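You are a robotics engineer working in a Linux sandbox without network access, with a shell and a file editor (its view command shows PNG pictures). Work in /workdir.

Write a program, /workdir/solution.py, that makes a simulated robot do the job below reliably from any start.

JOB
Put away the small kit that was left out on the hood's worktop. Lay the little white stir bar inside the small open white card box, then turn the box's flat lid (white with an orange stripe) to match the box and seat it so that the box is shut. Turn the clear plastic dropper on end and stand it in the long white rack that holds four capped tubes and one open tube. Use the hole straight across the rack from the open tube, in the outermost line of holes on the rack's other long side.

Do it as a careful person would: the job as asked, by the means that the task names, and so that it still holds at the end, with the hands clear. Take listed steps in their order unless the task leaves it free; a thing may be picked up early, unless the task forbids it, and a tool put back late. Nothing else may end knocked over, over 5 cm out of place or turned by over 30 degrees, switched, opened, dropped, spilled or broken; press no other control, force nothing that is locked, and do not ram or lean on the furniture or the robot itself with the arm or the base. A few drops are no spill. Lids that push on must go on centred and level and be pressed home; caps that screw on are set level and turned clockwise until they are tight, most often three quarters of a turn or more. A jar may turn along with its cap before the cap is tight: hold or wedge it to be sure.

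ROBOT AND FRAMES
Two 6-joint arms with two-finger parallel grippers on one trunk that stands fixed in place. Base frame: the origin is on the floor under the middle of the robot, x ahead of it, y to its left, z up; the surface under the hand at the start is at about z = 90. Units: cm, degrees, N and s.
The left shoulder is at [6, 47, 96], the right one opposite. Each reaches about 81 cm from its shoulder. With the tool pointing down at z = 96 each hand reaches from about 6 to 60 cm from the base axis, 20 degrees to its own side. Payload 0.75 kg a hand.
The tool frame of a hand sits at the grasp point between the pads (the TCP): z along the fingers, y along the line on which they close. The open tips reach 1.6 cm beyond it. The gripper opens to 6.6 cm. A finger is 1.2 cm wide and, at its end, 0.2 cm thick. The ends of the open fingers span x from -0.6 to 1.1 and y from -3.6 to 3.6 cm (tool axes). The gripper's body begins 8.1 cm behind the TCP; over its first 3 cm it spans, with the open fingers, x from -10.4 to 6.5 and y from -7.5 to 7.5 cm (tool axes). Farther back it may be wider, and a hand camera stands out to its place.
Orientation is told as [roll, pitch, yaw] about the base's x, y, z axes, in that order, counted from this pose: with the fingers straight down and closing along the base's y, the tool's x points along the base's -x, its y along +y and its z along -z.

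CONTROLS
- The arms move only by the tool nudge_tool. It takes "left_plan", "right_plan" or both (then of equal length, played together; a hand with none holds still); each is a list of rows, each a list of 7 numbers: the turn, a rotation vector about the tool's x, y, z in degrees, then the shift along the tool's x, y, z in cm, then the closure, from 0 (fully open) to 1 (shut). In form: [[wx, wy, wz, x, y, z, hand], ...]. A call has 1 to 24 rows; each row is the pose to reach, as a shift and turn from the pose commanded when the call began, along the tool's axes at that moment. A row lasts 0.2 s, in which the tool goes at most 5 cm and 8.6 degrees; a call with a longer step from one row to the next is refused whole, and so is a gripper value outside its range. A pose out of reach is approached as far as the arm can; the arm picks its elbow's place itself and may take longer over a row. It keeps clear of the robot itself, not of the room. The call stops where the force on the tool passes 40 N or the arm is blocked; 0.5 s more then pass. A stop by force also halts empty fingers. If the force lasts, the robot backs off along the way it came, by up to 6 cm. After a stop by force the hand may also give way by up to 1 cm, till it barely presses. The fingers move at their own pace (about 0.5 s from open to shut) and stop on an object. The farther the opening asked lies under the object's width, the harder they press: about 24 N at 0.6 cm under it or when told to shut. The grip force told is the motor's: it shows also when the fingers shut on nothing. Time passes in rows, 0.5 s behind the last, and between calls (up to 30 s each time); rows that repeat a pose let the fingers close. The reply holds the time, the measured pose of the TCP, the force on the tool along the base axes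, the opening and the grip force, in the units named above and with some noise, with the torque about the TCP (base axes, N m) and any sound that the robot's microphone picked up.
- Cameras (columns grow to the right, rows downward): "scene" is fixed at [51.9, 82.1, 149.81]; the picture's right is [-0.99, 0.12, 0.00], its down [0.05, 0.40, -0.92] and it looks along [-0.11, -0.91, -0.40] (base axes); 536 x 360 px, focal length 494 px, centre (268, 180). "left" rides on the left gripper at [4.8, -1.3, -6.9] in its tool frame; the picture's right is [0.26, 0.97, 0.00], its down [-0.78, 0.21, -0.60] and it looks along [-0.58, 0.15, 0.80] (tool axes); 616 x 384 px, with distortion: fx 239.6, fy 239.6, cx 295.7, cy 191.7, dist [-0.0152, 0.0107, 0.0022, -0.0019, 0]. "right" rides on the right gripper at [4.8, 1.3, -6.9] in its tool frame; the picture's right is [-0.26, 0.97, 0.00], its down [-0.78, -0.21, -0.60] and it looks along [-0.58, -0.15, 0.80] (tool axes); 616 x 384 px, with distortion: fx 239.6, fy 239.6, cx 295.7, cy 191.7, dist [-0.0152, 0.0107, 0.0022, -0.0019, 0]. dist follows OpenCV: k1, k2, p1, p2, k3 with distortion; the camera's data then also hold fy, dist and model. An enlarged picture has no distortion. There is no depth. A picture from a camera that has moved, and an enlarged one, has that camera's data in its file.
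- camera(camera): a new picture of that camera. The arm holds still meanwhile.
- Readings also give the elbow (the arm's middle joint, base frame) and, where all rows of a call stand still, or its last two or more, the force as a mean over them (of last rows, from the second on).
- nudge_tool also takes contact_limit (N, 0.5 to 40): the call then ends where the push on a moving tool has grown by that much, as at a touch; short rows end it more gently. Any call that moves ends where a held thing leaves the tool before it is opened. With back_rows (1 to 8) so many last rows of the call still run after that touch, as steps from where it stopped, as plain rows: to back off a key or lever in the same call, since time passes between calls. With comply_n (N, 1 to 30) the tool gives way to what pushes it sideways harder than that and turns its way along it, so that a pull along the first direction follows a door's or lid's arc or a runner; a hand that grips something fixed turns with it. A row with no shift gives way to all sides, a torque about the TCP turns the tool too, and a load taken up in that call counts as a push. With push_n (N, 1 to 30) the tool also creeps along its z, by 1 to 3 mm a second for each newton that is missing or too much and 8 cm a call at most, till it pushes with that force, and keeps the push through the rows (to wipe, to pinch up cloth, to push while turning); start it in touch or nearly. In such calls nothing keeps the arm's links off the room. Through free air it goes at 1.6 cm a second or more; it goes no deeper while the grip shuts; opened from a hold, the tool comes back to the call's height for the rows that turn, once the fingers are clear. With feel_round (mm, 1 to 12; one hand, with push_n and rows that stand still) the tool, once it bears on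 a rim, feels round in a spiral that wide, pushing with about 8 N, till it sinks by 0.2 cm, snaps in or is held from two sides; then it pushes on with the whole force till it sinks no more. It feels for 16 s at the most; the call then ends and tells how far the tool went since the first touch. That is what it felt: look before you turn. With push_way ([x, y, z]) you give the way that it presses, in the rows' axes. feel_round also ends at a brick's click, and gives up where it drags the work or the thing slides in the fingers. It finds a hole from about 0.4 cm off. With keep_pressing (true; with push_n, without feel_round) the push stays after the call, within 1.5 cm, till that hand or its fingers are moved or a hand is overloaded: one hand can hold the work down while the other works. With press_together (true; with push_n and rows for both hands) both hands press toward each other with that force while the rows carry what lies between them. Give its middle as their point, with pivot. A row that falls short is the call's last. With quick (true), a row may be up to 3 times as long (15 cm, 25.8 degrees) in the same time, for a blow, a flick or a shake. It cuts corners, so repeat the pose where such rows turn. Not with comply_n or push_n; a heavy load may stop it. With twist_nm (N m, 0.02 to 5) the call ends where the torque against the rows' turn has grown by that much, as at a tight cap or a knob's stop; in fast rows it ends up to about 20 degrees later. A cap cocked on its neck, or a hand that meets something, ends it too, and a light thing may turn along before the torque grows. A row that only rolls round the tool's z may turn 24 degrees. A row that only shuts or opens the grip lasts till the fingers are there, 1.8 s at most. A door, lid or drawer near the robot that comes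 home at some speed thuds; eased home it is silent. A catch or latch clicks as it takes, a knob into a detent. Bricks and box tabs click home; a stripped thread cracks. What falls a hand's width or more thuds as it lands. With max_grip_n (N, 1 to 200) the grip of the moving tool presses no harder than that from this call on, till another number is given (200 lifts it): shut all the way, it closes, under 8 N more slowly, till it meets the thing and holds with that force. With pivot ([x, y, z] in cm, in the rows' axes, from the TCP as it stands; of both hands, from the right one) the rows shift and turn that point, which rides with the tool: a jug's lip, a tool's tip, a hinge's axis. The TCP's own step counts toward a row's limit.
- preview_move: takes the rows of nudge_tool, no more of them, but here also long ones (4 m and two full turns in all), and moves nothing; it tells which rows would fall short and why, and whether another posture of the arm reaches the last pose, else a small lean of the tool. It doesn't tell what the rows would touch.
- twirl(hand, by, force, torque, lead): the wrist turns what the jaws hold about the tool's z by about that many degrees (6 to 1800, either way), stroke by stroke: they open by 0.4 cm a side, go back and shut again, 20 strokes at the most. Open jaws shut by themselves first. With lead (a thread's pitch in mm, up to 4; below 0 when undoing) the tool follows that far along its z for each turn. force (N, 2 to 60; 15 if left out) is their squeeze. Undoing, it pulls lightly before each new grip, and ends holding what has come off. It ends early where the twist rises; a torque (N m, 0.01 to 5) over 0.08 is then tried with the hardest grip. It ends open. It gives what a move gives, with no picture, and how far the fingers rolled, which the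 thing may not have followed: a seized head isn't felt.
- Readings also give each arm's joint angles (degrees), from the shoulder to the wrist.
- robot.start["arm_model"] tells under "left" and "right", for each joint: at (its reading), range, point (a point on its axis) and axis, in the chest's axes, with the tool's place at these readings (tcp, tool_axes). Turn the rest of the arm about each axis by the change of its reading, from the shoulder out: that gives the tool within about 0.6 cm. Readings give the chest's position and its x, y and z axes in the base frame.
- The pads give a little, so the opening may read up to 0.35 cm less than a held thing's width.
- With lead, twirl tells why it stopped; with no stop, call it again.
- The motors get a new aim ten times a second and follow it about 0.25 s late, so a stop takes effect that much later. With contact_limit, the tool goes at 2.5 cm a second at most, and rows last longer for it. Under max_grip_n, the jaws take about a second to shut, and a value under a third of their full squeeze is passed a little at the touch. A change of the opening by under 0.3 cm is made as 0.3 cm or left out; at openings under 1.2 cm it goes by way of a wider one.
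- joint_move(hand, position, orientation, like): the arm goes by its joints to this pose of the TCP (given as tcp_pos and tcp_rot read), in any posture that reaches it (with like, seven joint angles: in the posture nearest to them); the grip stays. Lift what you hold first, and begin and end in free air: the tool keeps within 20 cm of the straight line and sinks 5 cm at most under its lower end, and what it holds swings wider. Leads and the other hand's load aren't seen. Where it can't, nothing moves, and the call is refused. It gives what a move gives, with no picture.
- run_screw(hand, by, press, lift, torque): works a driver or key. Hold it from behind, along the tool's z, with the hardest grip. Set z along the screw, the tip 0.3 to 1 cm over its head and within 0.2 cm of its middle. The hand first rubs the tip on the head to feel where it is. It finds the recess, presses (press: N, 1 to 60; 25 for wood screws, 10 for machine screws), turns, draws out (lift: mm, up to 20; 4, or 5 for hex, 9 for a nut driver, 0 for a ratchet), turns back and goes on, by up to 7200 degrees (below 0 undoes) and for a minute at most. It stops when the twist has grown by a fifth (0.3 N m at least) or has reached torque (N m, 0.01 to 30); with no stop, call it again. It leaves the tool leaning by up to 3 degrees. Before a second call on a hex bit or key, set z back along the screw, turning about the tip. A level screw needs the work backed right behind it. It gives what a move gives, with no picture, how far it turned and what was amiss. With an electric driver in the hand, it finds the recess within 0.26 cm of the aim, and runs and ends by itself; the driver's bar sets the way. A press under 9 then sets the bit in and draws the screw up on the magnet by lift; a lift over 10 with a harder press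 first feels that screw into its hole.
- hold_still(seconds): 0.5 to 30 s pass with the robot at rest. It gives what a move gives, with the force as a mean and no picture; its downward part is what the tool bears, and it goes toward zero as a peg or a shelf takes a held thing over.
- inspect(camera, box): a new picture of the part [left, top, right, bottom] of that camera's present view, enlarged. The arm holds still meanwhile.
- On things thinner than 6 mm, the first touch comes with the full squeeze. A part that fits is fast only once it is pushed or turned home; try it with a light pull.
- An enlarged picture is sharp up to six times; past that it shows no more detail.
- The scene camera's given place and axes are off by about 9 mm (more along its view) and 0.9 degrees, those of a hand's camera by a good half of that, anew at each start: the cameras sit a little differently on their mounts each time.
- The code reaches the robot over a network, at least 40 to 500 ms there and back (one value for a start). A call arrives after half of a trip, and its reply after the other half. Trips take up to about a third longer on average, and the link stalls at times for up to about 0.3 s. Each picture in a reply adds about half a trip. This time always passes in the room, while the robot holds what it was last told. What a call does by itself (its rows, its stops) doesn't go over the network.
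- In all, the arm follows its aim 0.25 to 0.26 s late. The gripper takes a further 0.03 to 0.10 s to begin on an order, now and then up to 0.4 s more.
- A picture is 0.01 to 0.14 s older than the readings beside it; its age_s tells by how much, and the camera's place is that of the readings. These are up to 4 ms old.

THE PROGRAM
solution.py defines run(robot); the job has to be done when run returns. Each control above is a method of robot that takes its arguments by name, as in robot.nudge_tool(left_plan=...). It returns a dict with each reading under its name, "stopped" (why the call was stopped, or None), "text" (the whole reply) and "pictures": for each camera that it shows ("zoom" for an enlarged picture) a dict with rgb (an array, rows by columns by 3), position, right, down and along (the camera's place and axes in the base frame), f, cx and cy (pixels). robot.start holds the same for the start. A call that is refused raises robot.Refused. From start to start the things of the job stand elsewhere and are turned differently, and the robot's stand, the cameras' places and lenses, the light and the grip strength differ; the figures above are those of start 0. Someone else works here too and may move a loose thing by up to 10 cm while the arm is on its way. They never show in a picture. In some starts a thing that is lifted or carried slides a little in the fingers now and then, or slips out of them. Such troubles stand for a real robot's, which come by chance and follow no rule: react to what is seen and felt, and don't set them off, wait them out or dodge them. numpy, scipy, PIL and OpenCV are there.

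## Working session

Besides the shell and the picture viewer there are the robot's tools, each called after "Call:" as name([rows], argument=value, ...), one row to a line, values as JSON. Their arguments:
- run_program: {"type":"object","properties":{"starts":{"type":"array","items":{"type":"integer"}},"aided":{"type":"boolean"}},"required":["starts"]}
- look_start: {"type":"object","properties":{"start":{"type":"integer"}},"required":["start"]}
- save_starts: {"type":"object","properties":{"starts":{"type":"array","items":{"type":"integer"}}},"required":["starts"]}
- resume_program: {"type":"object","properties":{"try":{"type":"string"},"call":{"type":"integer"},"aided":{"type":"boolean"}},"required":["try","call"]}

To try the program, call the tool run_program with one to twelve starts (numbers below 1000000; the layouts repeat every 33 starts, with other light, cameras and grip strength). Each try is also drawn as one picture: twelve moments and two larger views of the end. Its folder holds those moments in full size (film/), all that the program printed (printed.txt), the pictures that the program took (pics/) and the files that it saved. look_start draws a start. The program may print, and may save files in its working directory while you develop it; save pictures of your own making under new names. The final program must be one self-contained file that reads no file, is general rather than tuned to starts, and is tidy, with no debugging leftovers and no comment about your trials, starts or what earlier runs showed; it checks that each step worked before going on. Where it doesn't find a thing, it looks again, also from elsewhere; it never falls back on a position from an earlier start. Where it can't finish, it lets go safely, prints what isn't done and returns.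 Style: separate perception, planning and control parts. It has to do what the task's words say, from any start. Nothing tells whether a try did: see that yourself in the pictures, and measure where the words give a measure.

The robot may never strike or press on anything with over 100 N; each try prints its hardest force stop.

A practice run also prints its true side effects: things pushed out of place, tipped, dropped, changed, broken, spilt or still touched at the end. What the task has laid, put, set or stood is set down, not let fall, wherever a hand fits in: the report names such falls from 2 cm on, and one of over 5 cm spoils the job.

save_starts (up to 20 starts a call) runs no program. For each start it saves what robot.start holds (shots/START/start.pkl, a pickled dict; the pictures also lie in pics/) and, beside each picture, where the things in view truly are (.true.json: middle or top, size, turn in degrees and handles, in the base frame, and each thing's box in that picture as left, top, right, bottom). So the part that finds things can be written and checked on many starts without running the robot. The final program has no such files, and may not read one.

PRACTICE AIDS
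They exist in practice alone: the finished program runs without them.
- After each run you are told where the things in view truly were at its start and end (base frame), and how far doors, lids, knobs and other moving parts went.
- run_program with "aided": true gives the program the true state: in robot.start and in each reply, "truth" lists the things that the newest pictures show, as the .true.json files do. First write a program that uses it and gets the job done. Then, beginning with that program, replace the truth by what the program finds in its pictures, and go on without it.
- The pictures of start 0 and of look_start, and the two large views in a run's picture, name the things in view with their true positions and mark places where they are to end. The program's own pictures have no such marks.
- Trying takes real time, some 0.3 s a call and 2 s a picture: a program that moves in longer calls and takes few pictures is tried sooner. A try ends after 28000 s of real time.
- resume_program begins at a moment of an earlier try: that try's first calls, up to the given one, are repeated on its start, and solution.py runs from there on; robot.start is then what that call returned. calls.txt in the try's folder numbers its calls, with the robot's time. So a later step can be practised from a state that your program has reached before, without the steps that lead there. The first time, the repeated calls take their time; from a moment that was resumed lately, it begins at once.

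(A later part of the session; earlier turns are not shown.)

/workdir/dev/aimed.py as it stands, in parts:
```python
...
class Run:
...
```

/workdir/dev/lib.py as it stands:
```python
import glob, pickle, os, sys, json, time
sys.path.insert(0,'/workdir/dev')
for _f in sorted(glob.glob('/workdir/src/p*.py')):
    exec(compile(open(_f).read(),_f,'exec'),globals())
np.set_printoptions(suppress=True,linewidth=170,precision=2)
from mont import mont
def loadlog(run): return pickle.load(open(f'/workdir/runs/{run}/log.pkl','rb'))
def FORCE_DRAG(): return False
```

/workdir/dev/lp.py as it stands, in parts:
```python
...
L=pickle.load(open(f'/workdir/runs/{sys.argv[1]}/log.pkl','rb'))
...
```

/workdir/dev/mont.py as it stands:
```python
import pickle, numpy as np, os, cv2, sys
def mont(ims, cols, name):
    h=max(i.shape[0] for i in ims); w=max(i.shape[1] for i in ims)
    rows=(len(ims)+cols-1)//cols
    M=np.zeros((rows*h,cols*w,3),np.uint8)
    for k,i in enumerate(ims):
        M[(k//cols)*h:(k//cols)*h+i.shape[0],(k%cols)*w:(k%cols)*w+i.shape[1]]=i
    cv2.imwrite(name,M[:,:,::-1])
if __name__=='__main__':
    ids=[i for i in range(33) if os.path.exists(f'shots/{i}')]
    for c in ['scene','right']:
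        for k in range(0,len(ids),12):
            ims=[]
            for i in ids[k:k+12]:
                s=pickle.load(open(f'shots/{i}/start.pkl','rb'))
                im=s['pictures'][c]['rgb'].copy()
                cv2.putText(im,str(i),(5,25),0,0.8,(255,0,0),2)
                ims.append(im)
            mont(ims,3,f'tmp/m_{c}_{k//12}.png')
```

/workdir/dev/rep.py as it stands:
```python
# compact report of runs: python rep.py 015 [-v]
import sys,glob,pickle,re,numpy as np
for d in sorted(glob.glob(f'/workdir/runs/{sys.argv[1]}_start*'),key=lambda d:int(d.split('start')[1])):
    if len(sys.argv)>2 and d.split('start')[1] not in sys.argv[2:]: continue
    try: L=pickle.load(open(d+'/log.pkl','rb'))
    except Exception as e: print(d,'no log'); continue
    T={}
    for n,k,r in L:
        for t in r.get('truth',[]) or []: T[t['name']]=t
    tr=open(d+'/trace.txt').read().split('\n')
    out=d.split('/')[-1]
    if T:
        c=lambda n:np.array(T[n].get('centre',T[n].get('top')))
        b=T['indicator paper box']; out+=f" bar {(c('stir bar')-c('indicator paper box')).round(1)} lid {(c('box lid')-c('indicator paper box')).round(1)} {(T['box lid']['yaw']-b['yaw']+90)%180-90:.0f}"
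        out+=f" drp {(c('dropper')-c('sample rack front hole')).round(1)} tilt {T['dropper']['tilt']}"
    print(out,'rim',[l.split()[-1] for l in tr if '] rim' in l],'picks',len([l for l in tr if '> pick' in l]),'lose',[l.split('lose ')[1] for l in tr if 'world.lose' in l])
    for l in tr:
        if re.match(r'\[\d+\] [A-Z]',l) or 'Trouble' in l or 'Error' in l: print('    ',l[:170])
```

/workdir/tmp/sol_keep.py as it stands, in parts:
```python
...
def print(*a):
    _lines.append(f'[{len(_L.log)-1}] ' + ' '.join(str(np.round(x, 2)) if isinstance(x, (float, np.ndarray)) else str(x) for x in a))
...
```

Call:
run_program(starts=[6,34,37,58,27,38,40,44], aided=true)

```text
start 6: the program ran to its end; ended at 328 s after 205 calls; force stops 0; side effects: none; picture: runs/038_start6/film.png
truly, at the start (base frame, cm): stir bar middle [36.1, -11.3, 90.5], turned 89.0 degrees; indicator paper box middle [48.3, -15.3, 91.3], turned 101.0 degrees; dropper middle [55.0, -13.0, 90.7], turned -90.0 degrees; sample rack front hole top [65.2, -16.5, 90.5], turned -92.0 degrees; heat knob middle [37.9, -31.5, 96.6], turned to 0.0 degrees (shut 0.0, open 270.0); thermometer middle [49.8, -36.4, 116.6], turned -135.0 degrees; large flask middle [49.8, -36.0, 110.1], turned -104.0 degrees; stir knob middle [37.9, -41.0, 96.6], turned to 90.0 degrees (shut 0.0, open 270.0); hotplate stirrer middle [46.3, -36.2, 115.0], turned -90.0 degrees; box lid middle [43.0, -5.0, 90.1], turned -90.0 degrees; small beaker middle [65.0, 41.0, 93.6], turned -125.0 degrees; teaspoon middle [63.5, 60.5, 90.7], turned -84.0 degrees; battery balance tare key middle [70.1, 49.1, 93.6], slid to -0.0 (shut 0.0, open 0.2); rubber stopper middle [66.0, 17.0, 103.7], turned -60.0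 degrees; medium beaker middle [68.0, 73.0, 94.8], turned -62.0 degrees; mixer cup middle [77.0, 30.0, 100.0], slid to -0.0 (shut 0.0, open 0.4)
truly, at the end (base frame, cm): indicator paper box middle [48.5, -15.3, 91.3], turned 101.0 degrees; dropper middle [64.5, -15.8, 98.2], turned -83.0 degrees; sample rack front hole top [65.2, -16.5, 90.5], turned -92.0 degrees; stir knob middle [37.9, -41.0, 96.6], turned to 90.0 degrees (shut 0.0, open 270.0); heat knob middle [37.9, -31.5, 96.6], turned to 0.0 degrees (shut 0.0, open 270.0); large flask middle [49.8, -36.0, 110.1], turned -104.0 degrees; thermometer middle [49.8, -36.4, 116.6], turned -135.0 degrees; hotplate stirrer middle [46.3, -36.2, 115.0], turned -90.0 degrees; stand clamp jaw middle [47.7, -72.4, 110.9], turned to 0.3 degrees (shut 0.0, open 55.0); funnel adaptor middle [46.2, -74.3, 107.9], turned -131.0 degrees; filter funnel middle [46.5, -73.7, 118.7], turned -104.0 degrees; funnel clamp middle [43.7, -77.1, 111.0], turned -131.0 degrees
truly, parts that move: heat knob turns from 0 (shut) to 270 (open) degrees: 0 at the start, 0 to 0 on the way, 0 at the end; stir knob turns from 0 (shut) to 270 (open) degrees: 90 at the start, 90 to 90 on the way, 90 at the end; battery balance tare key slides from 0 (shut) to 2 (open) mm: -0 at the start, -0 to -0 on the way, -0 at the end; mixer cup slides from 0 (shut) to 4 (open) mm: -0 at the start, -0 to -0 on the way, -0 at the end; stand clamp jaw turns from 0 (shut) to 55 (open) degrees: 0.3 at the start, 0.3 to 0.3 on the way, 0.3 at the end
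 cpu 40s calls 206

start 34: the program ran to its end; ended at 313 s after 180 calls; force stops 0; side effects: none; picture: runs/038_start34/film.png
truly, at the start (base frame, cm): stir bar middle [36.7, -6.6, 90.5], turned -83.0 degrees; indicator paper box middle [47.9, -13.3, 91.3], turned -154.0 degrees; dropper middle [45.1, 0.0, 90.7], turned 95.0 degrees; sample rack front hole top [60.2, -11.5, 90.5], turned -92.0 degrees; heat knob middle [32.9, -26.5, 96.6], turned to 0.0 degrees (shut 0.0, open 270.0); large flask middle [44.8, -31.0, 110.1], turned -104.0 degrees; stir knob middle [32.9, -36.0, 96.6], turned to 90.0 degrees (shut 0.0, open 270.0); hotplate stirrer middle [41.3, -31.2, 115.0], turned -90.0 degrees; small beaker middle [60.0, 46.0, 93.6], turned -125.0 degrees; box lid middle [38.0, 0.0, 90.1], turned -90.0 degrees; battery balance tare key middle [65.1, 54.1, 93.6], slid to -0.0 (shut 0.0, open 0.2); teaspoon middle [58.5, 65.5, 90.7], turned -84.0 degrees; rubber stopper middle [61.0, 22.0, 103.7], turned -60.0 degrees; mixer cup middle [72.0, 35.0, 100.0], slid to -0.0 (shut 0.0, open 0.4); small flask middle [61.0, 22.0, 96.8], turned -60.0 degrees; tube cap middle [65.7, -19.3, 99.9], turned -115.0 degrees
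truly, at the end (base frame, cm): indicator paper box middle [48.2, -13.0, 91.3], turned -154.0 degrees; dropper middle [59.4, -10.9, 98.2], turned -57.0 degrees; sample rack front hole top [60.2, -11.5, 90.5], turned -92.0 degrees; stir knob middle [32.9, -36.0, 96.6], turned to 90.0 degrees (shut 0.0, open 270.0); heat knob middle [32.9, -26.5, 96.6], turned to 0.0 degrees (shut 0.0, open 270.0); hotplate power switch middle [39.9, -39.2, 92.9], turned to 11.0 degrees (shut -11.0, open 11.0); large flask middle [44.8, -31.0, 110.1], turned -104.0 degrees; hotplate stirrer middle [41.3, -31.2, 115.0], turned -90.0 degrees; filter flask middle [41.9, -68.6, 99.6], turned -131.0 degrees; retort stand middle [42.9, -66.5, 121.0], turned -90.0 degrees
truly, parts that move: heat knob turns from 0 (shut) to 270 (open) degrees: 0 at the start, 0 to 0 on the way, 0 at the end; stir knob turns from 0 (shut) to 270 (open) degrees: 90 at the start, 90 to 90 on the way, 90 at the end; battery balance tare key slides from 0 (shut) to 2 (open) mm: -0 at the start, -0 to -0 on the way, -0 at the end; mixer cup slides from 0 (shut) to 4 (open) mm: -0 at the start, -0 to -0 on the way, -0 at the end; stand clamp jaw turns from 0 (shut) to 55 (open) degrees: 0.3 at the start, 0.3 to 0.3 on the way, 0.3 at the end; stand clamp thumb screw turns from 0 (shut) to 720 (open) degrees: 0 at the start, 0 to 0 on the way, 0 at the end; mixer switch turns from -11 (shut) to 11 (open) degrees: -11 at the start, -11 to -11 on the way, -11 at the end; hotplate power switch turns from -11 (shut) to 11 (open) degrees: 11 at the start, 11 to 11 on the way, 11 at the end
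 cpu 34s calls 181

start 37: the program ran to its end; ended at 342 s after 203 calls; force stops 0; side effects: dropper is still touched; picture: runs/038_start37/film.png
truly, at the start (base frame, cm): stir bar middle [47.1, -18.7, 90.5], turned 174.0 degrees; indicator paper box middle [46.5, -8.7, 91.3], turned 61.0 degrees; dropper middle [57.3, -9.8, 90.7], turned -95.0 degrees; sample rack front hole top [70.2, -11.5, 90.5], turned -92.0 degrees; heat knob middle [42.9, -26.5, 96.6], turned to 0.0 degrees (shut 0.0, open 270.0); large flask middle [54.8, -31.0, 110.1], turned -104.0 degrees; thermometer middle [54.8, -31.4, 116.6], turned -135.0 degrees; hotplate stirrer middle [51.3, -31.2, 115.0], turned -90.0 degrees; box lid middle [48.0, 0.0, 90.1], turned -90.0 degrees; small beaker middle [70.0, 46.0, 93.6], turned -125.0 degrees; teaspoon middle [68.5, 65.5, 90.7], turned -84.0 degrees; battery balance tare key middle [75.1, 54.1, 93.6], slid to -0.0 (shut 0.0, open 0.2); rubber stopper middle [71.0, 22.0, 103.7], turned -60.0 degrees; mixer switch middle [75.1, 32.6, 92.9], turned to -11.0 degrees (shut -11.0, open 11.0); small flask middle [71.0, 22.0, 96.8], turned -60.0 degrees
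truly, at the end (base frame, cm): indicator paper box middle [46.6, -8.6, 91.3], turned 61.0 degrees; dropper middle [48.6, -11.3, 119.8], turned 23.0 degrees; sample rack front hole top [70.2, -11.5, 90.5], turned -92.0 degrees; thermometer middle [54.8, -31.4, 116.6], turned -135.0 degrees; large flask middle [54.8, -31.0, 110.1], turned -104.0 degrees; box lid middle [46.6, -8.6, 92.9], turned -120.0 degrees; heat knob middle [42.9, -26.5, 96.6], turned to 0.0 degrees (shut 0.0, open 270.0); hotplate stirrer middle [51.3, -31.2, 115.0], turned -90.0 degrees; tube cap middle [75.9, -13.6, 99.9], turned -120.0 degrees; tube cap middle [75.8, -15.5, 99.9], turned -105.0 degrees; tube cap middle [75.8, -17.4, 99.9], turned -70.0 degrees; tube cap middle [75.7, -19.3, 99.9], turned -115.0 degrees; sample tube middle [75.9, -13.6, 95.3], turned -120.0 degrees; sample tube middle [75.8, -15.5, 95.3], turned -105.0 degrees; sample tube middle [75.8, -17.4, 95.3], turned -70.0 degrees; blank tube middle [75.9, -11.7, 94.5], turned -90.0 degrees
truly, parts that move: heat knob turns from 0 (shut) to 270 (open) degrees: 0 at the start, 0 to 0 on the way, 0 at the end; battery balance tare key slides from 0 (shut) to 2 (open) mm: -0 at the start, -0 to -0 on the way, -0 at the end; mixer switch turns from -11 (shut) to 11 (open) degrees: -11 at the start, -11 to -11 on the way, -11 at the end; stir knob turns from 0 (shut) to 270 (open) degrees: 90 at the start, 90 to 90 on the way, 90 at the end

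[198] Trying again: the dropper cannot be brought to its place as it is held.
[199] Trying again: the dropper cannot be brought to its place as it is held.
[200] Trying again: the dropper cannot be brought to its place as it is held.
[201] Trying again: the dropper cannot be brought to its place as it is held.
[202] Trying again: the dropper cannot be brought to its place as it is held.
[203] The arm could not be taken out of the way, as the dropper cannot be brought to its place as it is held. cpu 49s calls 204

start 58: the program ran to its end; ended at 528 s after 246 calls; force stops 0; side effects: none; picture: runs/038_start58/film.png
truly, at the start (base frame, cm): stir bar middle [33.8, -10.2, 90.5], turned 108.0 degrees; indicator paper box middle [43.0, -5.5, 91.3], turned 87.0 degrees; dropper middle [44.8, -18.8, 90.7], turned 166.0 degrees; sample rack front hole top [60.2, -16.5, 90.5], turned -92.0 degrees; heat knob middle [32.9, -31.5, 96.6], turned to 0.0 degrees (shut 0.0, open 270.0); large flask middle [44.8, -36.0, 110.1], turned -104.0 degrees; stir knob middle [32.9, -41.0, 96.6], turned to 90.0 degrees (shut 0.0, open 270.0); hotplate stirrer middle [41.3, -36.2, 115.0], turned -90.0 degrees; small beaker middle [60.0, 41.0, 93.6], turned -125.0 degrees; teaspoon middle [58.5, 60.5, 90.7], turned -84.0 degrees; box lid middle [38.0, -5.0, 90.1], turned -90.0 degrees; battery balance tare key middle [65.1, 49.1, 93.6], slid to -0.0 (shut 0.0, open 0.2); tube cap middle [65.7, -24.3, 99.9], turned -115.0 degrees; tube cap middle [65.8, -22.4, 99.9], turned -70.0 degrees; tube cap middle [65.8, -20.5, 99.9], turned -105.0 degrees; tube cap middle [65.9, -18.6, 99.9], turned -120.0 degrees
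truly, at the end (base frame, cm): indicator paper box middle [45.0, -5.3, 91.3], turned 87.0 degrees; dropper middle [59.3, -15.7, 98.2], turned -67.0 degrees; sample rack front hole top [60.1, -16.4, 90.5], turned -90.0 degrees; stir knob middle [32.9, -41.0, 96.6], turned to 90.0 degrees (shut 0.0, open 270.0); heat knob middle [32.9, -31.5, 96.6], turned to 0.0 degrees (shut 0.0, open 270.0); large flask middle [44.8, -36.0, 110.1], turned -104.0 degrees; hotplate power switch middle [39.9, -44.2, 92.9], turned to 11.0 degrees (shut -11.0, open 11.0); hotplate stirrer middle [41.3, -36.2, 115.0], turned -90.0 degrees; funnel adaptor middle [41.2, -74.3, 107.9], turned -131.0 degrees; filter flask middle [41.9, -73.6, 99.6], turned -131.0 degrees; retort stand middle [42.9, -71.5, 121.0], turned -90.0 degrees
truly, parts that move: heat knob turns from 0 (shut) to 270 (open) degrees: 0 at the start, 0 to 0 on the way, 0 at the end; stir knob turns from 0 (shut) to 270 (open) degrees: 90 at the start, 90 to 90 on the way, 90 at the end; battery balance tare key slides from 0 (shut) to 2 (open) mm: -0 at the start, -0 to -0 on the way, -0 at the end; hotplate power switch turns from -11 (shut) to 11 (open) degrees: 11 at the start, 11 to 11 on the way, 11 at the end
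[206] Trying again: the dropper does not stand upright in its hole. cpu 56s calls 247

start 27: the program ran to its end; ended at 481 s after 270 calls; force stops 0; side effects: none; picture: runs/038_start27/film.png
truly, at the start (base frame, cm): stir bar middle [43.8, -12.0, 90.5], turned 153.0 degrees; indicator paper box middle [40.7, -3.6, 91.3], turned -143.0 degrees; dropper middle [53.2, -7.9, 90.7], turned 76.0 degrees; sample rack front hole top [65.2, -6.5, 90.5], turned -92.0 degrees; heat knob middle [37.9, -21.5, 96.6], turned to 0.0 degrees (shut 0.0, open 270.0); stir knob middle [37.9, -31.0, 96.6], turned to 90.0 degrees (shut 0.0, open 270.0); large flask middle [49.8, -26.0, 110.1], turned -104.0 degrees; hotplate stirrer middle [46.3, -26.2, 115.0], turned -90.0 degrees; box lid middle [43.0, 5.0, 90.1], turned -90.0 degrees; hotplate power switch middle [44.9, -34.2, 92.9], turned to 11.0 degrees (shut -11.0, open 11.0); tube cap middle [70.7, -14.3, 99.9], turned -115.0 degrees; tube cap middle [70.8, -12.4, 99.9], turned -70.0 degrees; tube cap middle [70.8, -10.5, 99.9], turned -105.0 degrees; tube cap middle [70.9, -8.6, 99.9], turned -120.0 degrees; sample tube middle [70.7, -14.3, 95.3], turned -115.0 degrees; rubber stopper middle [66.0, 27.0, 103.7], turned -60.0 degrees
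truly, at the end (base frame, cm): indicator paper box middle [46.6, -3.6, 91.3], turned -147.0 degrees; dropper middle [64.3, -5.8, 98.2], turned -57.0 degrees; sample rack front hole top [65.1, -6.5, 90.5], turned -92.0 degrees; stir knob middle [37.9, -31.0, 96.6], turned to 90.0 degrees (shut 0.0, open 270.0); heat knob middle [37.9, -21.5, 96.6], turned to 0.0 degrees (shut 0.0, open 270.0); hotplate power switch middle [44.9, -34.2, 92.9], turned to 11.0 degrees (shut -11.0, open 11.0); large flask middle [49.8, -26.0, 110.1], turned -104.0 degrees; hotplate stirrer middle [46.3, -26.2, 115.0], turned -90.0 degrees; funnel adaptor middle [46.2, -64.3, 107.9], turned -131.0 degrees; filter flask middle [46.9, -63.6, 99.6], turned -131.0 degrees; retort stand middle [47.9, -61.5, 121.0], turned -90.0 degrees
truly, parts that move: heat knob turns from 0 (shut) to 270 (open) degrees: 0 at the start, 0 to 0 on the way, 0 at the end; stir knob turns from 0 (shut) to 270 (open) degrees: 90 at the start, 90 to 90 on the way, 90 at the end; hotplate power switch turns from -11 (shut) to 11 (open) degrees: 11 at the start, 11 to 11 on the way, 11 at the end; stand clamp jaw turns from 0 (shut) to 55 (open) degrees: 0.3 at the start, 0.3 to 0.3 on the way, 0.3 at the end
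[109] Trying again: a move was cut short (stopped in row 19 (right hand): the held thing left the tool; the commanded pose is now the measured one).
[116] Drag [-1.25  2.17  0.  ] cpu 52s calls 271

start 38: the program ran to its end; ended at 575 s after 272 calls; force stops 0; side effects: none; picture: runs/038_start38/film.png
truly, at the start (base frame, cm): stir bar middle [31.8, -6.6, 90.5], turned -151.0 degrees; indicator paper box middle [38.7, -1.4, 91.3], turned -94.0 degrees; dropper middle [47.1, -2.9, 90.7], turned -66.0 degrees; sample rack front hole top [60.2, -1.5, 90.5], turned -92.0 degrees; heat knob middle [32.9, -16.5, 96.6], turned to 0.0 degrees (shut 0.0, open 270.0); large flask middle [44.8, -21.0, 110.1], turned -104.0 degrees; thermometer middle [44.8, -21.4, 116.6], turned -135.0 degrees; stir knob middle [32.9, -26.0, 96.6], turned to 90.0 degrees (shut 0.0, open 270.0); box lid middle [38.0, 10.0, 90.1], turned -90.0 degrees; hotplate stirrer middle [41.3, -21.2, 115.0], turned -90.0 degrees; tube cap middle [65.7, -9.3, 99.9], turned -115.0 degrees; tube cap middle [65.8, -7.4, 99.9], turned -70.0 degrees; tube cap middle [65.8, -5.5, 99.9], turned -105.0 degrees; tube cap middle [65.9, -3.6, 99.9], turned -120.0 degrees; sample tube middle [65.7, -9.3, 95.3], turned -115.0 degrees; sample tube middle [65.8, -7.4, 95.3], turned -70.0 degrees
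truly, at the end (base frame, cm): stir bar middle [41.7, -8.2, 90.9], turned -92.0 degrees; indicator paper box middle [41.1, -8.0, 91.3], turned -70.0 degrees; dropper middle [59.4, -0.9, 98.2], turned -52.0 degrees; sample rack front hole top [60.3, -1.4, 90.5], turned -92.0 degrees; stir knob middle [32.9, -26.0, 96.6], turned to 90.0 degrees (shut 0.0, open 270.0); funnel clamp middle [38.7, -62.1, 111.0], turned -131.0 degrees; heat knob middle [32.9, -16.5, 96.6], turned to 0.0 degrees (shut 0.0, open 270.0); funnel adaptor middle [41.2, -59.3, 107.9], turned -131.0 degrees; stand clamp jaw middle [42.7, -57.4, 110.9], turned to 0.3 degrees (shut 0.0, open 55.0); hotplate power switch middle [39.9, -29.3, 92.9], turned to 11.0 degrees (shut -11.0, open 11.0); filter funnel middle [41.5, -58.8, 118.7], turned -104.0 degrees; large flask middle [44.8, -21.0, 110.1], turned -104.0 degrees; thermometer middle [44.8, -21.4, 116.6], turned -135.0 degrees; filter flask middle [41.9, -58.6, 99.6], turned -131.0 degrees; hotplate stirrer middle [41.3, -21.2, 115.0], turned -90.0 degrees; retort stand middle [42.9, -56.5, 121.0], turned -90.0 degrees
truly, parts that move: heat knob turns from 0 (shut) to 270 (open) degrees: 0 at the start, 0 to 0 on the way, 0 at the end; stir knob turns from 0 (shut) to 270 (open) degrees: 90 at the start, 90 to 90 on the way, 90 at the end; stand clamp jaw turns from 0 (shut) to 55 (open) degrees: 0.3 at the start, 0.3 to 0.3 on the way, 0.3 at the end; stand clamp thumb screw turns from 0 (shut) to 720 (open) degrees: 0 at the start, 0 to 0 on the way, 0 at the end; hotplate power switch turns from -11 (shut) to 11 (open) degrees: 11 at the start, 11 to 11 on the way, 11 at the end
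[98] Drag [-3.  -5.2  0. ] cpu 87s calls 273

start 40: the program ran to its end; ended at 329 s after 191 calls; force stops 0; side effects: none; picture: runs/038_start40/film.png
truly, at the start (base frame, cm): stir bar middle [42.0, -23.3, 90.5], turned 19.0 degrees; indicator paper box middle [43.9, -16.0, 91.3], turned -98.0 degrees; dropper middle [51.0, -10.2, 90.7], turned 73.0 degrees; sample rack front hole top [65.2, -16.5, 90.5], turned -92.0 degrees; large flask middle [49.8, -36.0, 110.1], turned -104.0 degrees; stir knob middle [37.9, -41.0, 96.6], turned to 90.0 degrees (shut 0.0, open 270.0); heat knob middle [37.9, -31.5, 96.6], turned to 0.0 degrees (shut 0.0, open 270.0); thermometer middle [49.8, -36.4, 116.6], turned -135.0 degrees; hotplate stirrer middle [46.3, -36.2, 115.0], turned -90.0 degrees; small beaker middle [65.0, 41.0, 93.6], turned -125.0 degrees; teaspoon middle [63.5, 60.5, 90.7], turned -84.0 degrees; battery balance tare key middle [70.1, 49.0, 93.6], slid to -0.0 (shut 0.0, open 0.2); funnel adaptor middle [46.2, -74.3, 107.9], turned -131.0 degrees; box lid middle [43.0, -5.0, 90.1], turned -90.0 degrees; tube cap middle [70.7, -24.3, 99.9], turned -115.0 degrees; tube cap middle [70.8, -22.4, 99.9], turned -70.0 degrees
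truly, at the end (base frame, cm): indicator paper box middle [38.6, -14.0, 91.3], turned -100.0 degrees; dropper middle [64.4, -15.7, 98.2], turned -70.0 degrees; sample rack front hole top [65.2, -16.3, 90.5], turned -92.0 degrees; stir knob middle [37.9, -41.0, 96.6], turned to 90.0 degrees (shut 0.0, open 270.0); heat knob middle [37.9, -31.5, 96.6], turned to 0.0 degrees (shut 0.0, open 270.0); large flask middle [49.8, -36.0, 110.1], turned -104.0 degrees; hotplate power switch middle [44.9, -44.3, 92.9], turned to 11.0 degrees (shut -11.0, open 11.0); thermometer middle [49.8, -36.4, 116.6], turned -135.0 degrees; hotplate stirrer middle [46.3, -36.2, 115.0], turned -90.0 degrees; box lid middle [38.6, -14.0, 92.9], turned -100.0 degrees
truly, parts that move: stir knob turns from 0 (shut) to 270 (open) degrees: 90 at the start, 90 to 90 on the way, 90 at the end; heat knob turns from 0 (shut) to 270 (open) degrees: 0 at the start, 0 to 0 on the way, 0 at the end; battery balance tare key slides from 0 (shut) to 2 (open) mm: -0 at the start, -0 to -0 on the way, -0 at the end; hotplate power switch turns from -11 (shut) to 11 (open) degrees: 11 at the start, 11 to 11 on the way, 11 at the end
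 cpu 37s calls 192

start 44: the program ran to its end; ended at 433 s after 212 calls; force stops 0; side effects: none; picture: runs/038_start44/film.png
truly, at the start (base frame, cm): stir bar middle [36.9, -22.0, 90.5], turned 150.0 degrees; indicator paper box middle [45.4, -14.3, 91.3], turned 94.0 degrees; dropper middle [50.0, -13.0, 90.7], turned -90.0 degrees; sample rack front hole top [60.2, -16.5, 90.5], turned -92.0 degrees; large flask middle [44.8, -36.0, 110.1], turned -104.0 degrees; heat knob middle [32.9, -31.5, 96.6], turned to 0.0 degrees (shut 0.0, open 270.0); thermometer middle [44.8, -36.4, 116.6], turned -135.0 degrees; stir knob middle [32.9, -41.0, 96.6], turned to 90.0 degrees (shut 0.0, open 270.0); hotplate stirrer middle [41.3, -36.2, 115.0], turned -90.0 degrees; small beaker middle [60.0, 41.0, 93.6], turned -125.0 degrees; box lid middle [38.0, -5.0, 90.1], turned -90.0 degrees; teaspoon middle [58.5, 60.5, 90.7], turned -84.0 degrees; battery balance tare key middle [65.1, 49.1, 93.6], slid to -0.0 (shut 0.0, open 0.2); tube cap middle [65.7, -24.3, 99.9], turned -115.0 degrees; tube cap middle [65.8, -22.4, 99.9], turned -70.0 degrees; tube cap middle [65.8, -20.5, 99.9], turned -105.0 degrees
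truly, at the end (base frame, cm): indicator paper box middle [45.5, -14.3, 91.3], turned 93.0 degrees; dropper middle [59.4, -15.8, 98.2], turned -92.0 degrees; sample rack front hole top [60.1, -16.5, 90.5], turned -91.0 degrees; stir knob middle [32.9, -41.0, 96.6], turned to 90.0 degrees (shut 0.0, open 270.0); heat knob middle [32.9, -31.5, 96.6], turned to 0.0 degrees (shut 0.0, open 270.0); large flask middle [44.8, -36.0, 110.1], turned -104.0 degrees; thermometer middle [44.8, -36.4, 116.6], turned -135.0 degrees; hotplate power switch middle [39.9, -44.2, 92.9], turned to 11.0 degrees (shut -11.0, open 11.0); hotplate stirrer middle [41.3, -36.2, 115.0], turned -90.0 degrees; filter flask middle [41.9, -73.6, 99.6], turned -131.0 degrees; retort stand middle [42.9, -71.5, 121.0], turned -90.0 degrees; box lid middle [45.5, -14.3, 92.9], turned -86.0 degrees
truly, parts that move: heat knob turns from 0 (shut) to 270 (open) degrees: 0 at the start, 0 to 0 on the way, 0 at the end; stir knob turns from 0 (shut) to 270 (open) degrees: 90 at the start, 90 to 90 on the way, 90 at the end; battery balance tare key slides from 0 (shut) to 2 (open) mm: -0 at the start, -0 to -0 on the way, -0 at the end; stand clamp jaw turns from 0 (shut) to 55 (open) degrees: 0.3 at the start, 0.3 to 0.3 on the way, 0.3 at the end; mixer cup slides from 0 (shut) to 4 (open) mm: -0 at the start, -0 to -0 on the way, -0 at the end; hotplate power switch turns from -11 (shut) to 11 (open) degrees: 11 at the start, 11 to 11 on the way, 11 at the end
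 cpu 44s calls 213
```

```bash
cd /workdir; python dev/rep.py 038 | cut -c1-200 | awk '!s[substr($0,index($0,"]"))]++'; sed -n '/pick dropper/,$p' runs/038_start37/trace.txt | cut -c1-170 | head -60
```

```text
038_start6 bar [ 0.1 -0.1 -0.4] lid [0.  0.  1.6] 0 drp [-0.7  0.7  7.7] tilt 90 rim [] picks 4 lose []
038_start27 bar [ 0.1 -0.1 -0.4] lid [0.  0.  1.6] 0 drp [-0.8  0.7  7.7] tilt 91 rim [] picks 5 lose ['box', 'lid', 'lid']
     [109] Trying again: a move was cut short (stopped in row 19 (right hand): the held thing left the tool; the commanded pose is now the measured one).
     [116] Drag [-1.25  2.17  0.  ]
038_start34 bar [ 0.   0.  -0.4] lid [0.  0.  1.6] 0 drp [-0.8  0.6  7.7] tilt 91 rim [] picks 3 lose []
038_start37 bar [-0.1 -0.1 -0.4] lid [0.  0.  1.6] -1 drp [-21.6   0.2  29.3] tilt 40 rim [] picks 4 lose ['rack']
     [173] Trying again: no place to look from can be reached.
     [175] Trying again: the dropper cannot be brought to its place as it is held.
     [190] Giving up, as the dropper cannot be brought to its place as it is held. Not done: standing the dropper in the rack.
     [203] The arm could not be taken out of the way, as the dropper cannot be brought to its place as it is held.
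038_start38 bar [ 0.6 -0.2 -0.4] lid [0.  0.  1.6] 0 drp [-0.9  0.5  7.7] tilt 89 rim [] picks 5 lose ['box', 'lid']
     [98] Drag [-3.  -5.2  0. ]
038_start40 bar [ 0.   0.  -0.4] lid [0.  0.  1.6] 0 drp [-0.8  0.6  7.7] tilt 90 rim [] picks 3 lose ['box']
038_start44 bar [ 0.2 -0.3 -0.4] lid [0.  0.  1.6] 1 drp [-0.7  0.7  7.7] tilt 90 rim [] picks 4 lose []
038_start58 bar [-0.2 -0.1 -0.4] lid [0.  0.  1.6] 0 drp [-0.8  0.7  7.7] tilt 91 rim [] picks 4 lose ['box']
     [206] Trying again: the dropper does not stand upright in its hole.
[115] > pick dropper OnTable
[116] travel 2
[119]   observe dropper True missing []
[120] travel 2
[122]   observe dropper True missing []
[133] touch 0.07 [-0.19 -0.   -0.07 -0.23  0.32 -0.2 ]
[134] width 0.63
[136] held [-0.   -0.09 -0.    0.    0.   -3.68] [0.31 0.47]
[136] > set_down OnTable
[136] travel 3
[140] above [ 0.06  0.03 -0.61 -0.   -0.22 -0.1 ]
[143] touch 0.15 [-0.03  0.01 -0.15 -0.11  0.13  0.04]
[144] > let_go OnTable ndarray
[146]   world.put dropper [ 48.5  -18.47  90.  ] -14.31
[147] > pick dropper InRack
[148] travel 3
[151]   observe dropper True missing []
[152] travel 2
[154]   observe dropper True missing []
[162] touch 0.08 [-0.07 -0.06 -0.08  0.03  0.4  -0.08]
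[163] width 0.63
[165] held [ 0.   -0.03  0.   -0.    0.    2.04] [0.42 0.37]
[165] > set_down InRack
[165] travel low
[169]   observe rack False missing []
[169] > study rack
[169] travel 3
[173]   observe rack False missing []
[173]   world.lose rack
[173] Trying again: no place to look from can be reached.
[175] > set_down OnTable
[175] Trying again: the dropper cannot be brought to its place as it is held.
[177] > set_down OnTable
[177] Trying again: the dropper cannot be brought to its place as it is held.
[179] > set_down OnTable
[179] Trying again: the dropper cannot be brought to its place as it is held.
[180] > set_down OnTable
[180] Trying again: the dropper cannot be brought to its place as it is held.
[181] > set_down OnTable
[181] Trying again: the dropper cannot be brought to its place as it is held.
[182] > set_down OnTable
[182] Trying again: the dropper cannot be brought to its place as it is held.
[184] > set_down OnTable
[184] Trying again: the dropper cannot be brought to its place as it is held.
[185] > set_down OnTable
[185] Trying again: the dropper cannot be brought to its place as it is held.
[186] > set_down OnTable
[186] Trying again: the dropper cannot be brought to its place as it is held.
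[187] > set_down OnTable
[187] Trying again: the dropper cannot be brought to its place as it is held.
[188] > set_down OnTable
[188] Trying again: the dropper cannot be brought to its place as it is held.
[189] > set_down OnTable
[189] Trying again: the dropper cannot be brought to its place as it is held.
[190] > set_down OnTable
[190] Giving up, as the dropper cannot be brought to its place as it is held. Not done: standing the dropper in the rack.
[190] > set_down OnTable
[190] Trying again: the dropper cannot be brought to its place as it is held.
[191] > set_down OnTable
[191] Trying again: the dropper cannot be brought to its place as it is held.
```

```bash
cd /workdir && cat > /tmp/t.py <<'EOF'
from aimed import *
R=Run('038_start37')
for i in range(165,176): print(i,R.L[i][0],R.L[i][1] if R.L[i][0]!='nudge_tool' else '')
EOF
dev/x /tmp/t.py; cat dev/lp.py; cat dev/aimed.py
```

```text
165 camera {'camera': 'right'}
166 nudge_tool 
167 nudge_tool 
168 camera {'camera': 'right'}
169 inspect {'camera': 'right', 'box': [0, 0, 291, 181]}
170 nudge_tool 
171 nudge_tool 
172 camera {'camera': 'right'}
173 inspect {'camera': 'right', 'box': [125, 0, 408, 176]}
174 nudge_tool 
175 joint_move {'hand': 'right', 'position': [61.34318782898781, -14.231560488432494, 113.39135200069204], 'orientation': [28.601409108413304, 43.526909131027615, -143.87061082299482], 'like': [39.9, 43.1, 0.0, 26.1, -32.4, 73.6, -166.6]}
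# pictures from a log: python dev/lp.py RUN cols idx...
import sys,pickle,cv2,numpy as np
sys.path.insert(0,'/workdir/dev')
from mont import mont
L=pickle.load(open(f'/workdir/runs/{sys.argv[1]}/log.pkl','rb'))
ims=[]
for i in sys.argv[3:]:
    i=next(j for j in range(int(i),len(L)) if L[j][2].get('pictures')); P=L[i][2]['pictures']; k=L[i][1].get('camera')
    p=P['zoom'] if 'zoom' in P else P[k] if k in P else list(P.values())[0]
    im=p['rgb'].copy(); cv2.putText(im,str(i),(5,18),0,0.6,(255,0,0),2); ims.append(im)
mont(ims,int(sys.argv[2]),'/workdir/tmp/a.png')
# rebuild aimed pictures of a run from its log and notes
from lib import *
class Run:
    def __init__(s,run):
        s.L=loadlog(run); s.N=pickle.load(open(f'/workdir/runs/{run}/notes.pkl','rb')); st=s.L[0][2]
        s.side=s.N[0].get('side','right'); s.kin=Kinematics(st,s.side)
        s.est=Estimate(s.kin,inverse(read_pose(st,s.side))@Picture(st['pictures'][s.side]).told,Picture(st['pictures']['scene']).told)
        s.trace=open(f'/workdir/runs/{run}/trace.txt').read()
    def note(s,i): return ([n for n in s.N if n['call']<=i] or s.N[:1])[-1]
    def pic(s,i):
        s.est.errors=s.note(i)['errors']; P=s.L[i][2]['pictures']; p=Picture(P['zoom'] if 'zoom' in P else P[s.side])
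        j=i
        while 'zoom' in s.L[j][2]['pictures']: j-=1
        p.view=View(s.kin.solve(Picture(s.L[j][2]['pictures'][s.side]).told@inverse(s.est.told_mount))); return s.est.aim(p)
    def tool(s,p): return p.pose@inverse(s.est.mount())
    def truth(s,i):
        T={}
        for n,k,r in s.L[:i+1]: T.update({t['name']:t for t in r.get('truth',[]) or []})
        return T
```

```bash
cd /workdir && python dev/lp.py 038_start37 2 168 169 172 173
```

```text
(no output)
```

View /workdir/tmp/a.png

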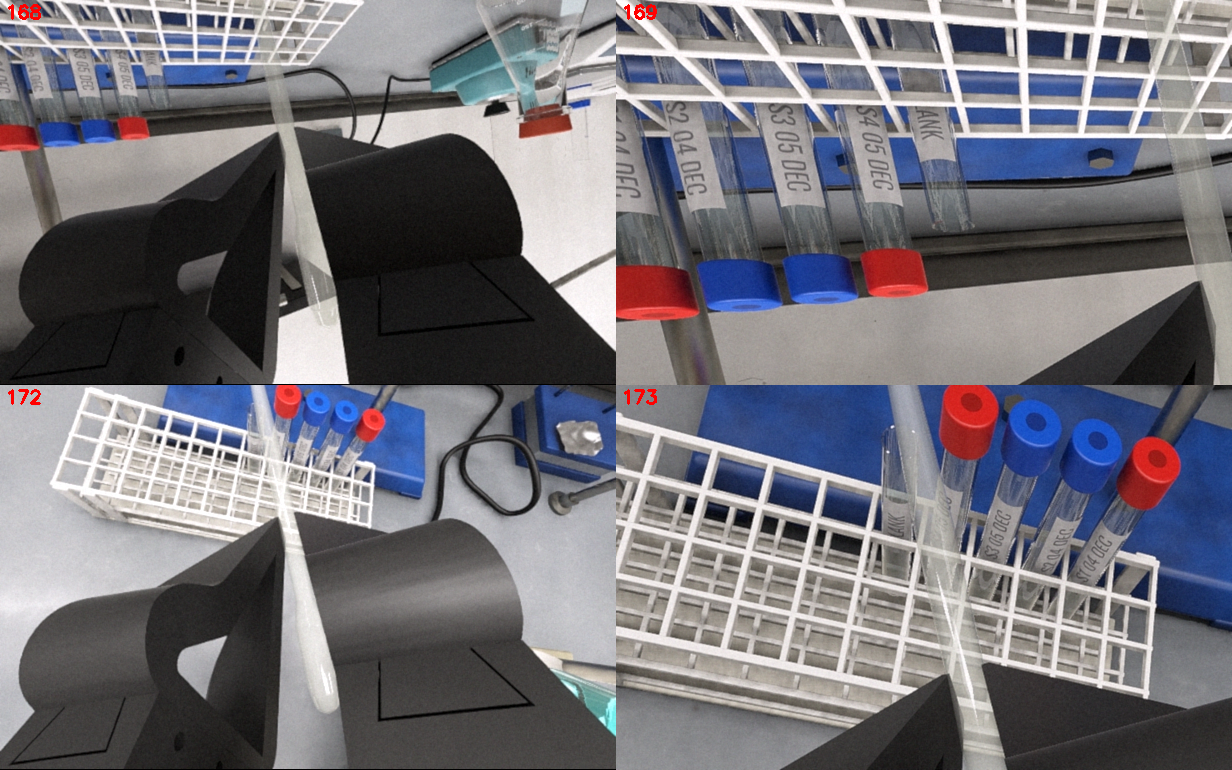

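```bash
cd /workdir && sed -n '/^def share_shown/,/^def tumbled/p' src/p3_shapes.py | head -120; grep -n "^def \|^class " src/p3_shapes.py src/p2_picture.py
```

```text
def share_shown(picture, shape, T):
    """The share of the shape's probes that the picture shows."""
    return np.average([picture.shows(apply(T, probe.points())).all() for probe in shape.probes],
                      weights=[probe.weight for probe in shape.probes])


class Match(NamedTuple):
    """A place for a shape, the share of its probes that are in view there, and their mean vote."""
    pose: np.ndarray
    seen: float
    score: float


def spot(picture, shape, area, yaws, lift=0.0, handicap=None, benefit=0.1, step=0.15):
    """The best Match within `area` (two corners); a hidden probe's vote is `benefit`."""
    reach = int(np.ceil(max(np.linalg.norm(p.outer, axis=1).max() for p in shape.probes) / step)) + 1
    xs, ys = (low + step * np.arange(-reach, (high - low) / step + reach + 1)
              for low, high in np.transpose(area))
    floor = np.stack(np.meshgrid(xs, ys, indexing="ij"), -1)
    inside = np.s_[reach:-reach, reach:-reach]
    planes = {}
    for channel, height in {(p.channel, p.height) for p in shape.probes}:
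        pixels = picture.project(np.dstack([floor, np.full(floor.shape[:2], TABLE + lift + height)]))
        values = cv2.GaussianBlur(picture.sample(picture.channel(channel), pixels), (0, 0), 0.6)
        planes[channel, height] = np.where(picture.sample(picture.free, pixels, 0) > 0.99, values,
                                           np.float32(np.nan))
    rows, columns = floor[inside].shape[:2]
    handicap = 0.0 if handicap is None else handicap(floor[inside])

    def mean(plane, points):
        return sum(plane[i:i + rows, j:j + columns]
                   for i, j in reach + np.rint(points / step).astype(int)) / len(points)

    best, match, count = -np.inf, None, sum(probe.weight for probe in shape.probes)
    for yaw in yaws:
        back, total, seen = turn(2, yaw)[:2, :2].T, 0.0, 0.0
        for probe in shape.probes:
            plane = planes[probe.channel, probe.height]
            vote = probe.weight * probe.vote(mean(plane, probe.inner @ back), mean(plane, probe.outer @ back))
            shown = np.isfinite(vote)
            total, seen = total + np.where(shown, vote, 0), seen + np.float32(probe.weight) * shown
        merit = (total + benefit * (count - seen)) / count - handicap
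        i = np.unravel_index(merit.argmax(), merit.shape)
        if merit[i] > best:
            best = merit[i]
            match = Match(flat(*floor[inside][i], yaw, lift), seen[i] / count, total[i] / max(seen[i], 1))
    return match


def spot_near(picture, shape, T, slack, sweep=10.0):
    """The best Match within `slack` cm and `sweep` degrees of pose T."""
    centre, slack = T[:2, 3], max(slack, shape.play)
    yaws = heading(T[:, 0]) + np.linspace(-sweep, sweep, 1 + 2 * round(2 * sweep / shape.yaw_step))
    return spot(picture, shape, [centre - slack, centre + slack], yaws, T[2, 3] - TABLE,
                lambda xy: 0.04 * ((xy - centre) ** 2).sum(-1) / slack ** 2, benefit=0.6)


def measure(picture, shape, T, reach):
    """Marks, in the shape's frame, of those edges that show within `reach` cm of pose T."""
    pixels = max(1.5, reach * float(picture.scale(T[:3, 3])))
    found = [measure_edge(picture, edge.moved(T), pixels * edge.reach)
             for edge in shape.edges(apply(inverse(T), picture.eye))]
    return Marks.join([f[0] for f in found if f]).moved(inverse(T))


def trace(pictures, shape, T, freedom, reaches, axes=np.eye(3)):
    """Measure the shape's edges near pose T, refitting T after each pass: (last marks, pose)."""
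    marks, first = None, T
    for reach in reaches:
        marks = [measure(picture, shape, T, reach) for picture in pictures]
        T = fit_pose(list(zip(marks, (picture.pose for picture in pictures))), first, freedom, axes)
    return marks, T


def scores(picture, shape, poses):
    """The mean vote of the shape's probes at each of these poses; a hidden probe's vote is small."""
    votes = []
    for probe in shape.probes:
        pixels = picture.project(apply(poses, probe.points()))
        inner, outer = np.hsplit(picture.sample(picture.channel(probe.channel), pixels), [len(probe.inner)])
        shown = (picture.sample(picture.free, pixels, outside=0) > 0.99).all(1)
        votes.append(np.where(shown, probe.vote(inner.mean(1), outer.mean(1)), 0.25))
    return np.average(votes, axis=0, weights=[probe.weight for probe in shape.probes])


def tumbled(pictures, shape, T):
src/p3_shapes.py:5:def flat(x, y, yaw, lift=0.0):
src/p3_shapes.py:10:def levelled(T, lift=0.0):
src/p3_shapes.py:14:def row(start, end, count=4):
src/p3_shapes.py:18:def ring(radius, first=0.0, last=330.0, count=12):
src/p3_shapes.py:22:def sides(length, width):
src/p3_shapes.py:29:def ridge(values, shown):
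src/p3_shapes.py:35:class Solid(NamedTuple):
src/p3_shapes.py:60:def block(T, x, y, z, radius=(0.0, 0.0), margin=0.0):
src/p3_shapes.py:66:class Probe(NamedTuple):
src/p3_shapes.py:85:def side_probes(length, width, inset, outset, channel, height, contrast, centre=(0.0, 0.0)):
src/p3_shapes.py:96:class Shape:
src/p3_shapes.py:123:class Lid(Shape):
src/p3_shapes.py:143:class Box(Shape):
src/p3_shapes.py:176:class Rod(Shape):
src/p3_shapes.py:195:class Bar(Rod):
src/p3_shapes.py:204:class Dropper(Rod):
src/p3_shapes.py:249:class Rack(Shape):
src/p3_shapes.py:290:class Hood:
src/p3_shapes.py:371:def share_shown(picture, shape, T):
src/p3_shapes.py:377:class Match(NamedTuple):
src/p3_shapes.py:384:def spot(picture, shape, area, yaws, lift=0.0, handicap=None, benefit=0.1, step=0.15):
src/p3_shapes.py:420:def spot_near(picture, shape, T, slack, sweep=10.0):
src/p3_shapes.py:428:def measure(picture, shape, T, reach):
src/p3_shapes.py:436:def trace(pictures, shape, T, freedom, reaches, axes=np.eye(3)):
src/p3_shapes.py:445:def scores(picture, shape, poses):
src/p3_shapes.py:456:def tumbled(pictures, shape, T):
src/p3_shapes.py:467:def centred(held, pinched):
src/p3_shapes.py:475:def trace_held_lid(picture, held):
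src/p3_shapes.py:490:def trace_held_dropper(picture, held):
src/p3_shapes.py:499:def finger_edges(opening):
src/p3_shapes.py:511:def trace_fingers(picture, mount, opening, search):
src/p2_picture.py:8:class Picture:
src/p2_picture.py:119:class Edge(NamedTuple):
src/p2_picture.py:135:class Marks(NamedTuple):
src/p2_picture.py:161:def edge_samples(picture, edge, count):
src/p2_picture.py:172:def measure_edge(picture, edge, reach, masked=True):
src/p2_picture.py:228:def blobs(picture, channel, level, least):
src/p2_picture.py:236:def fit_pose(sights, T, sigma, axes=np.eye(3)):
```

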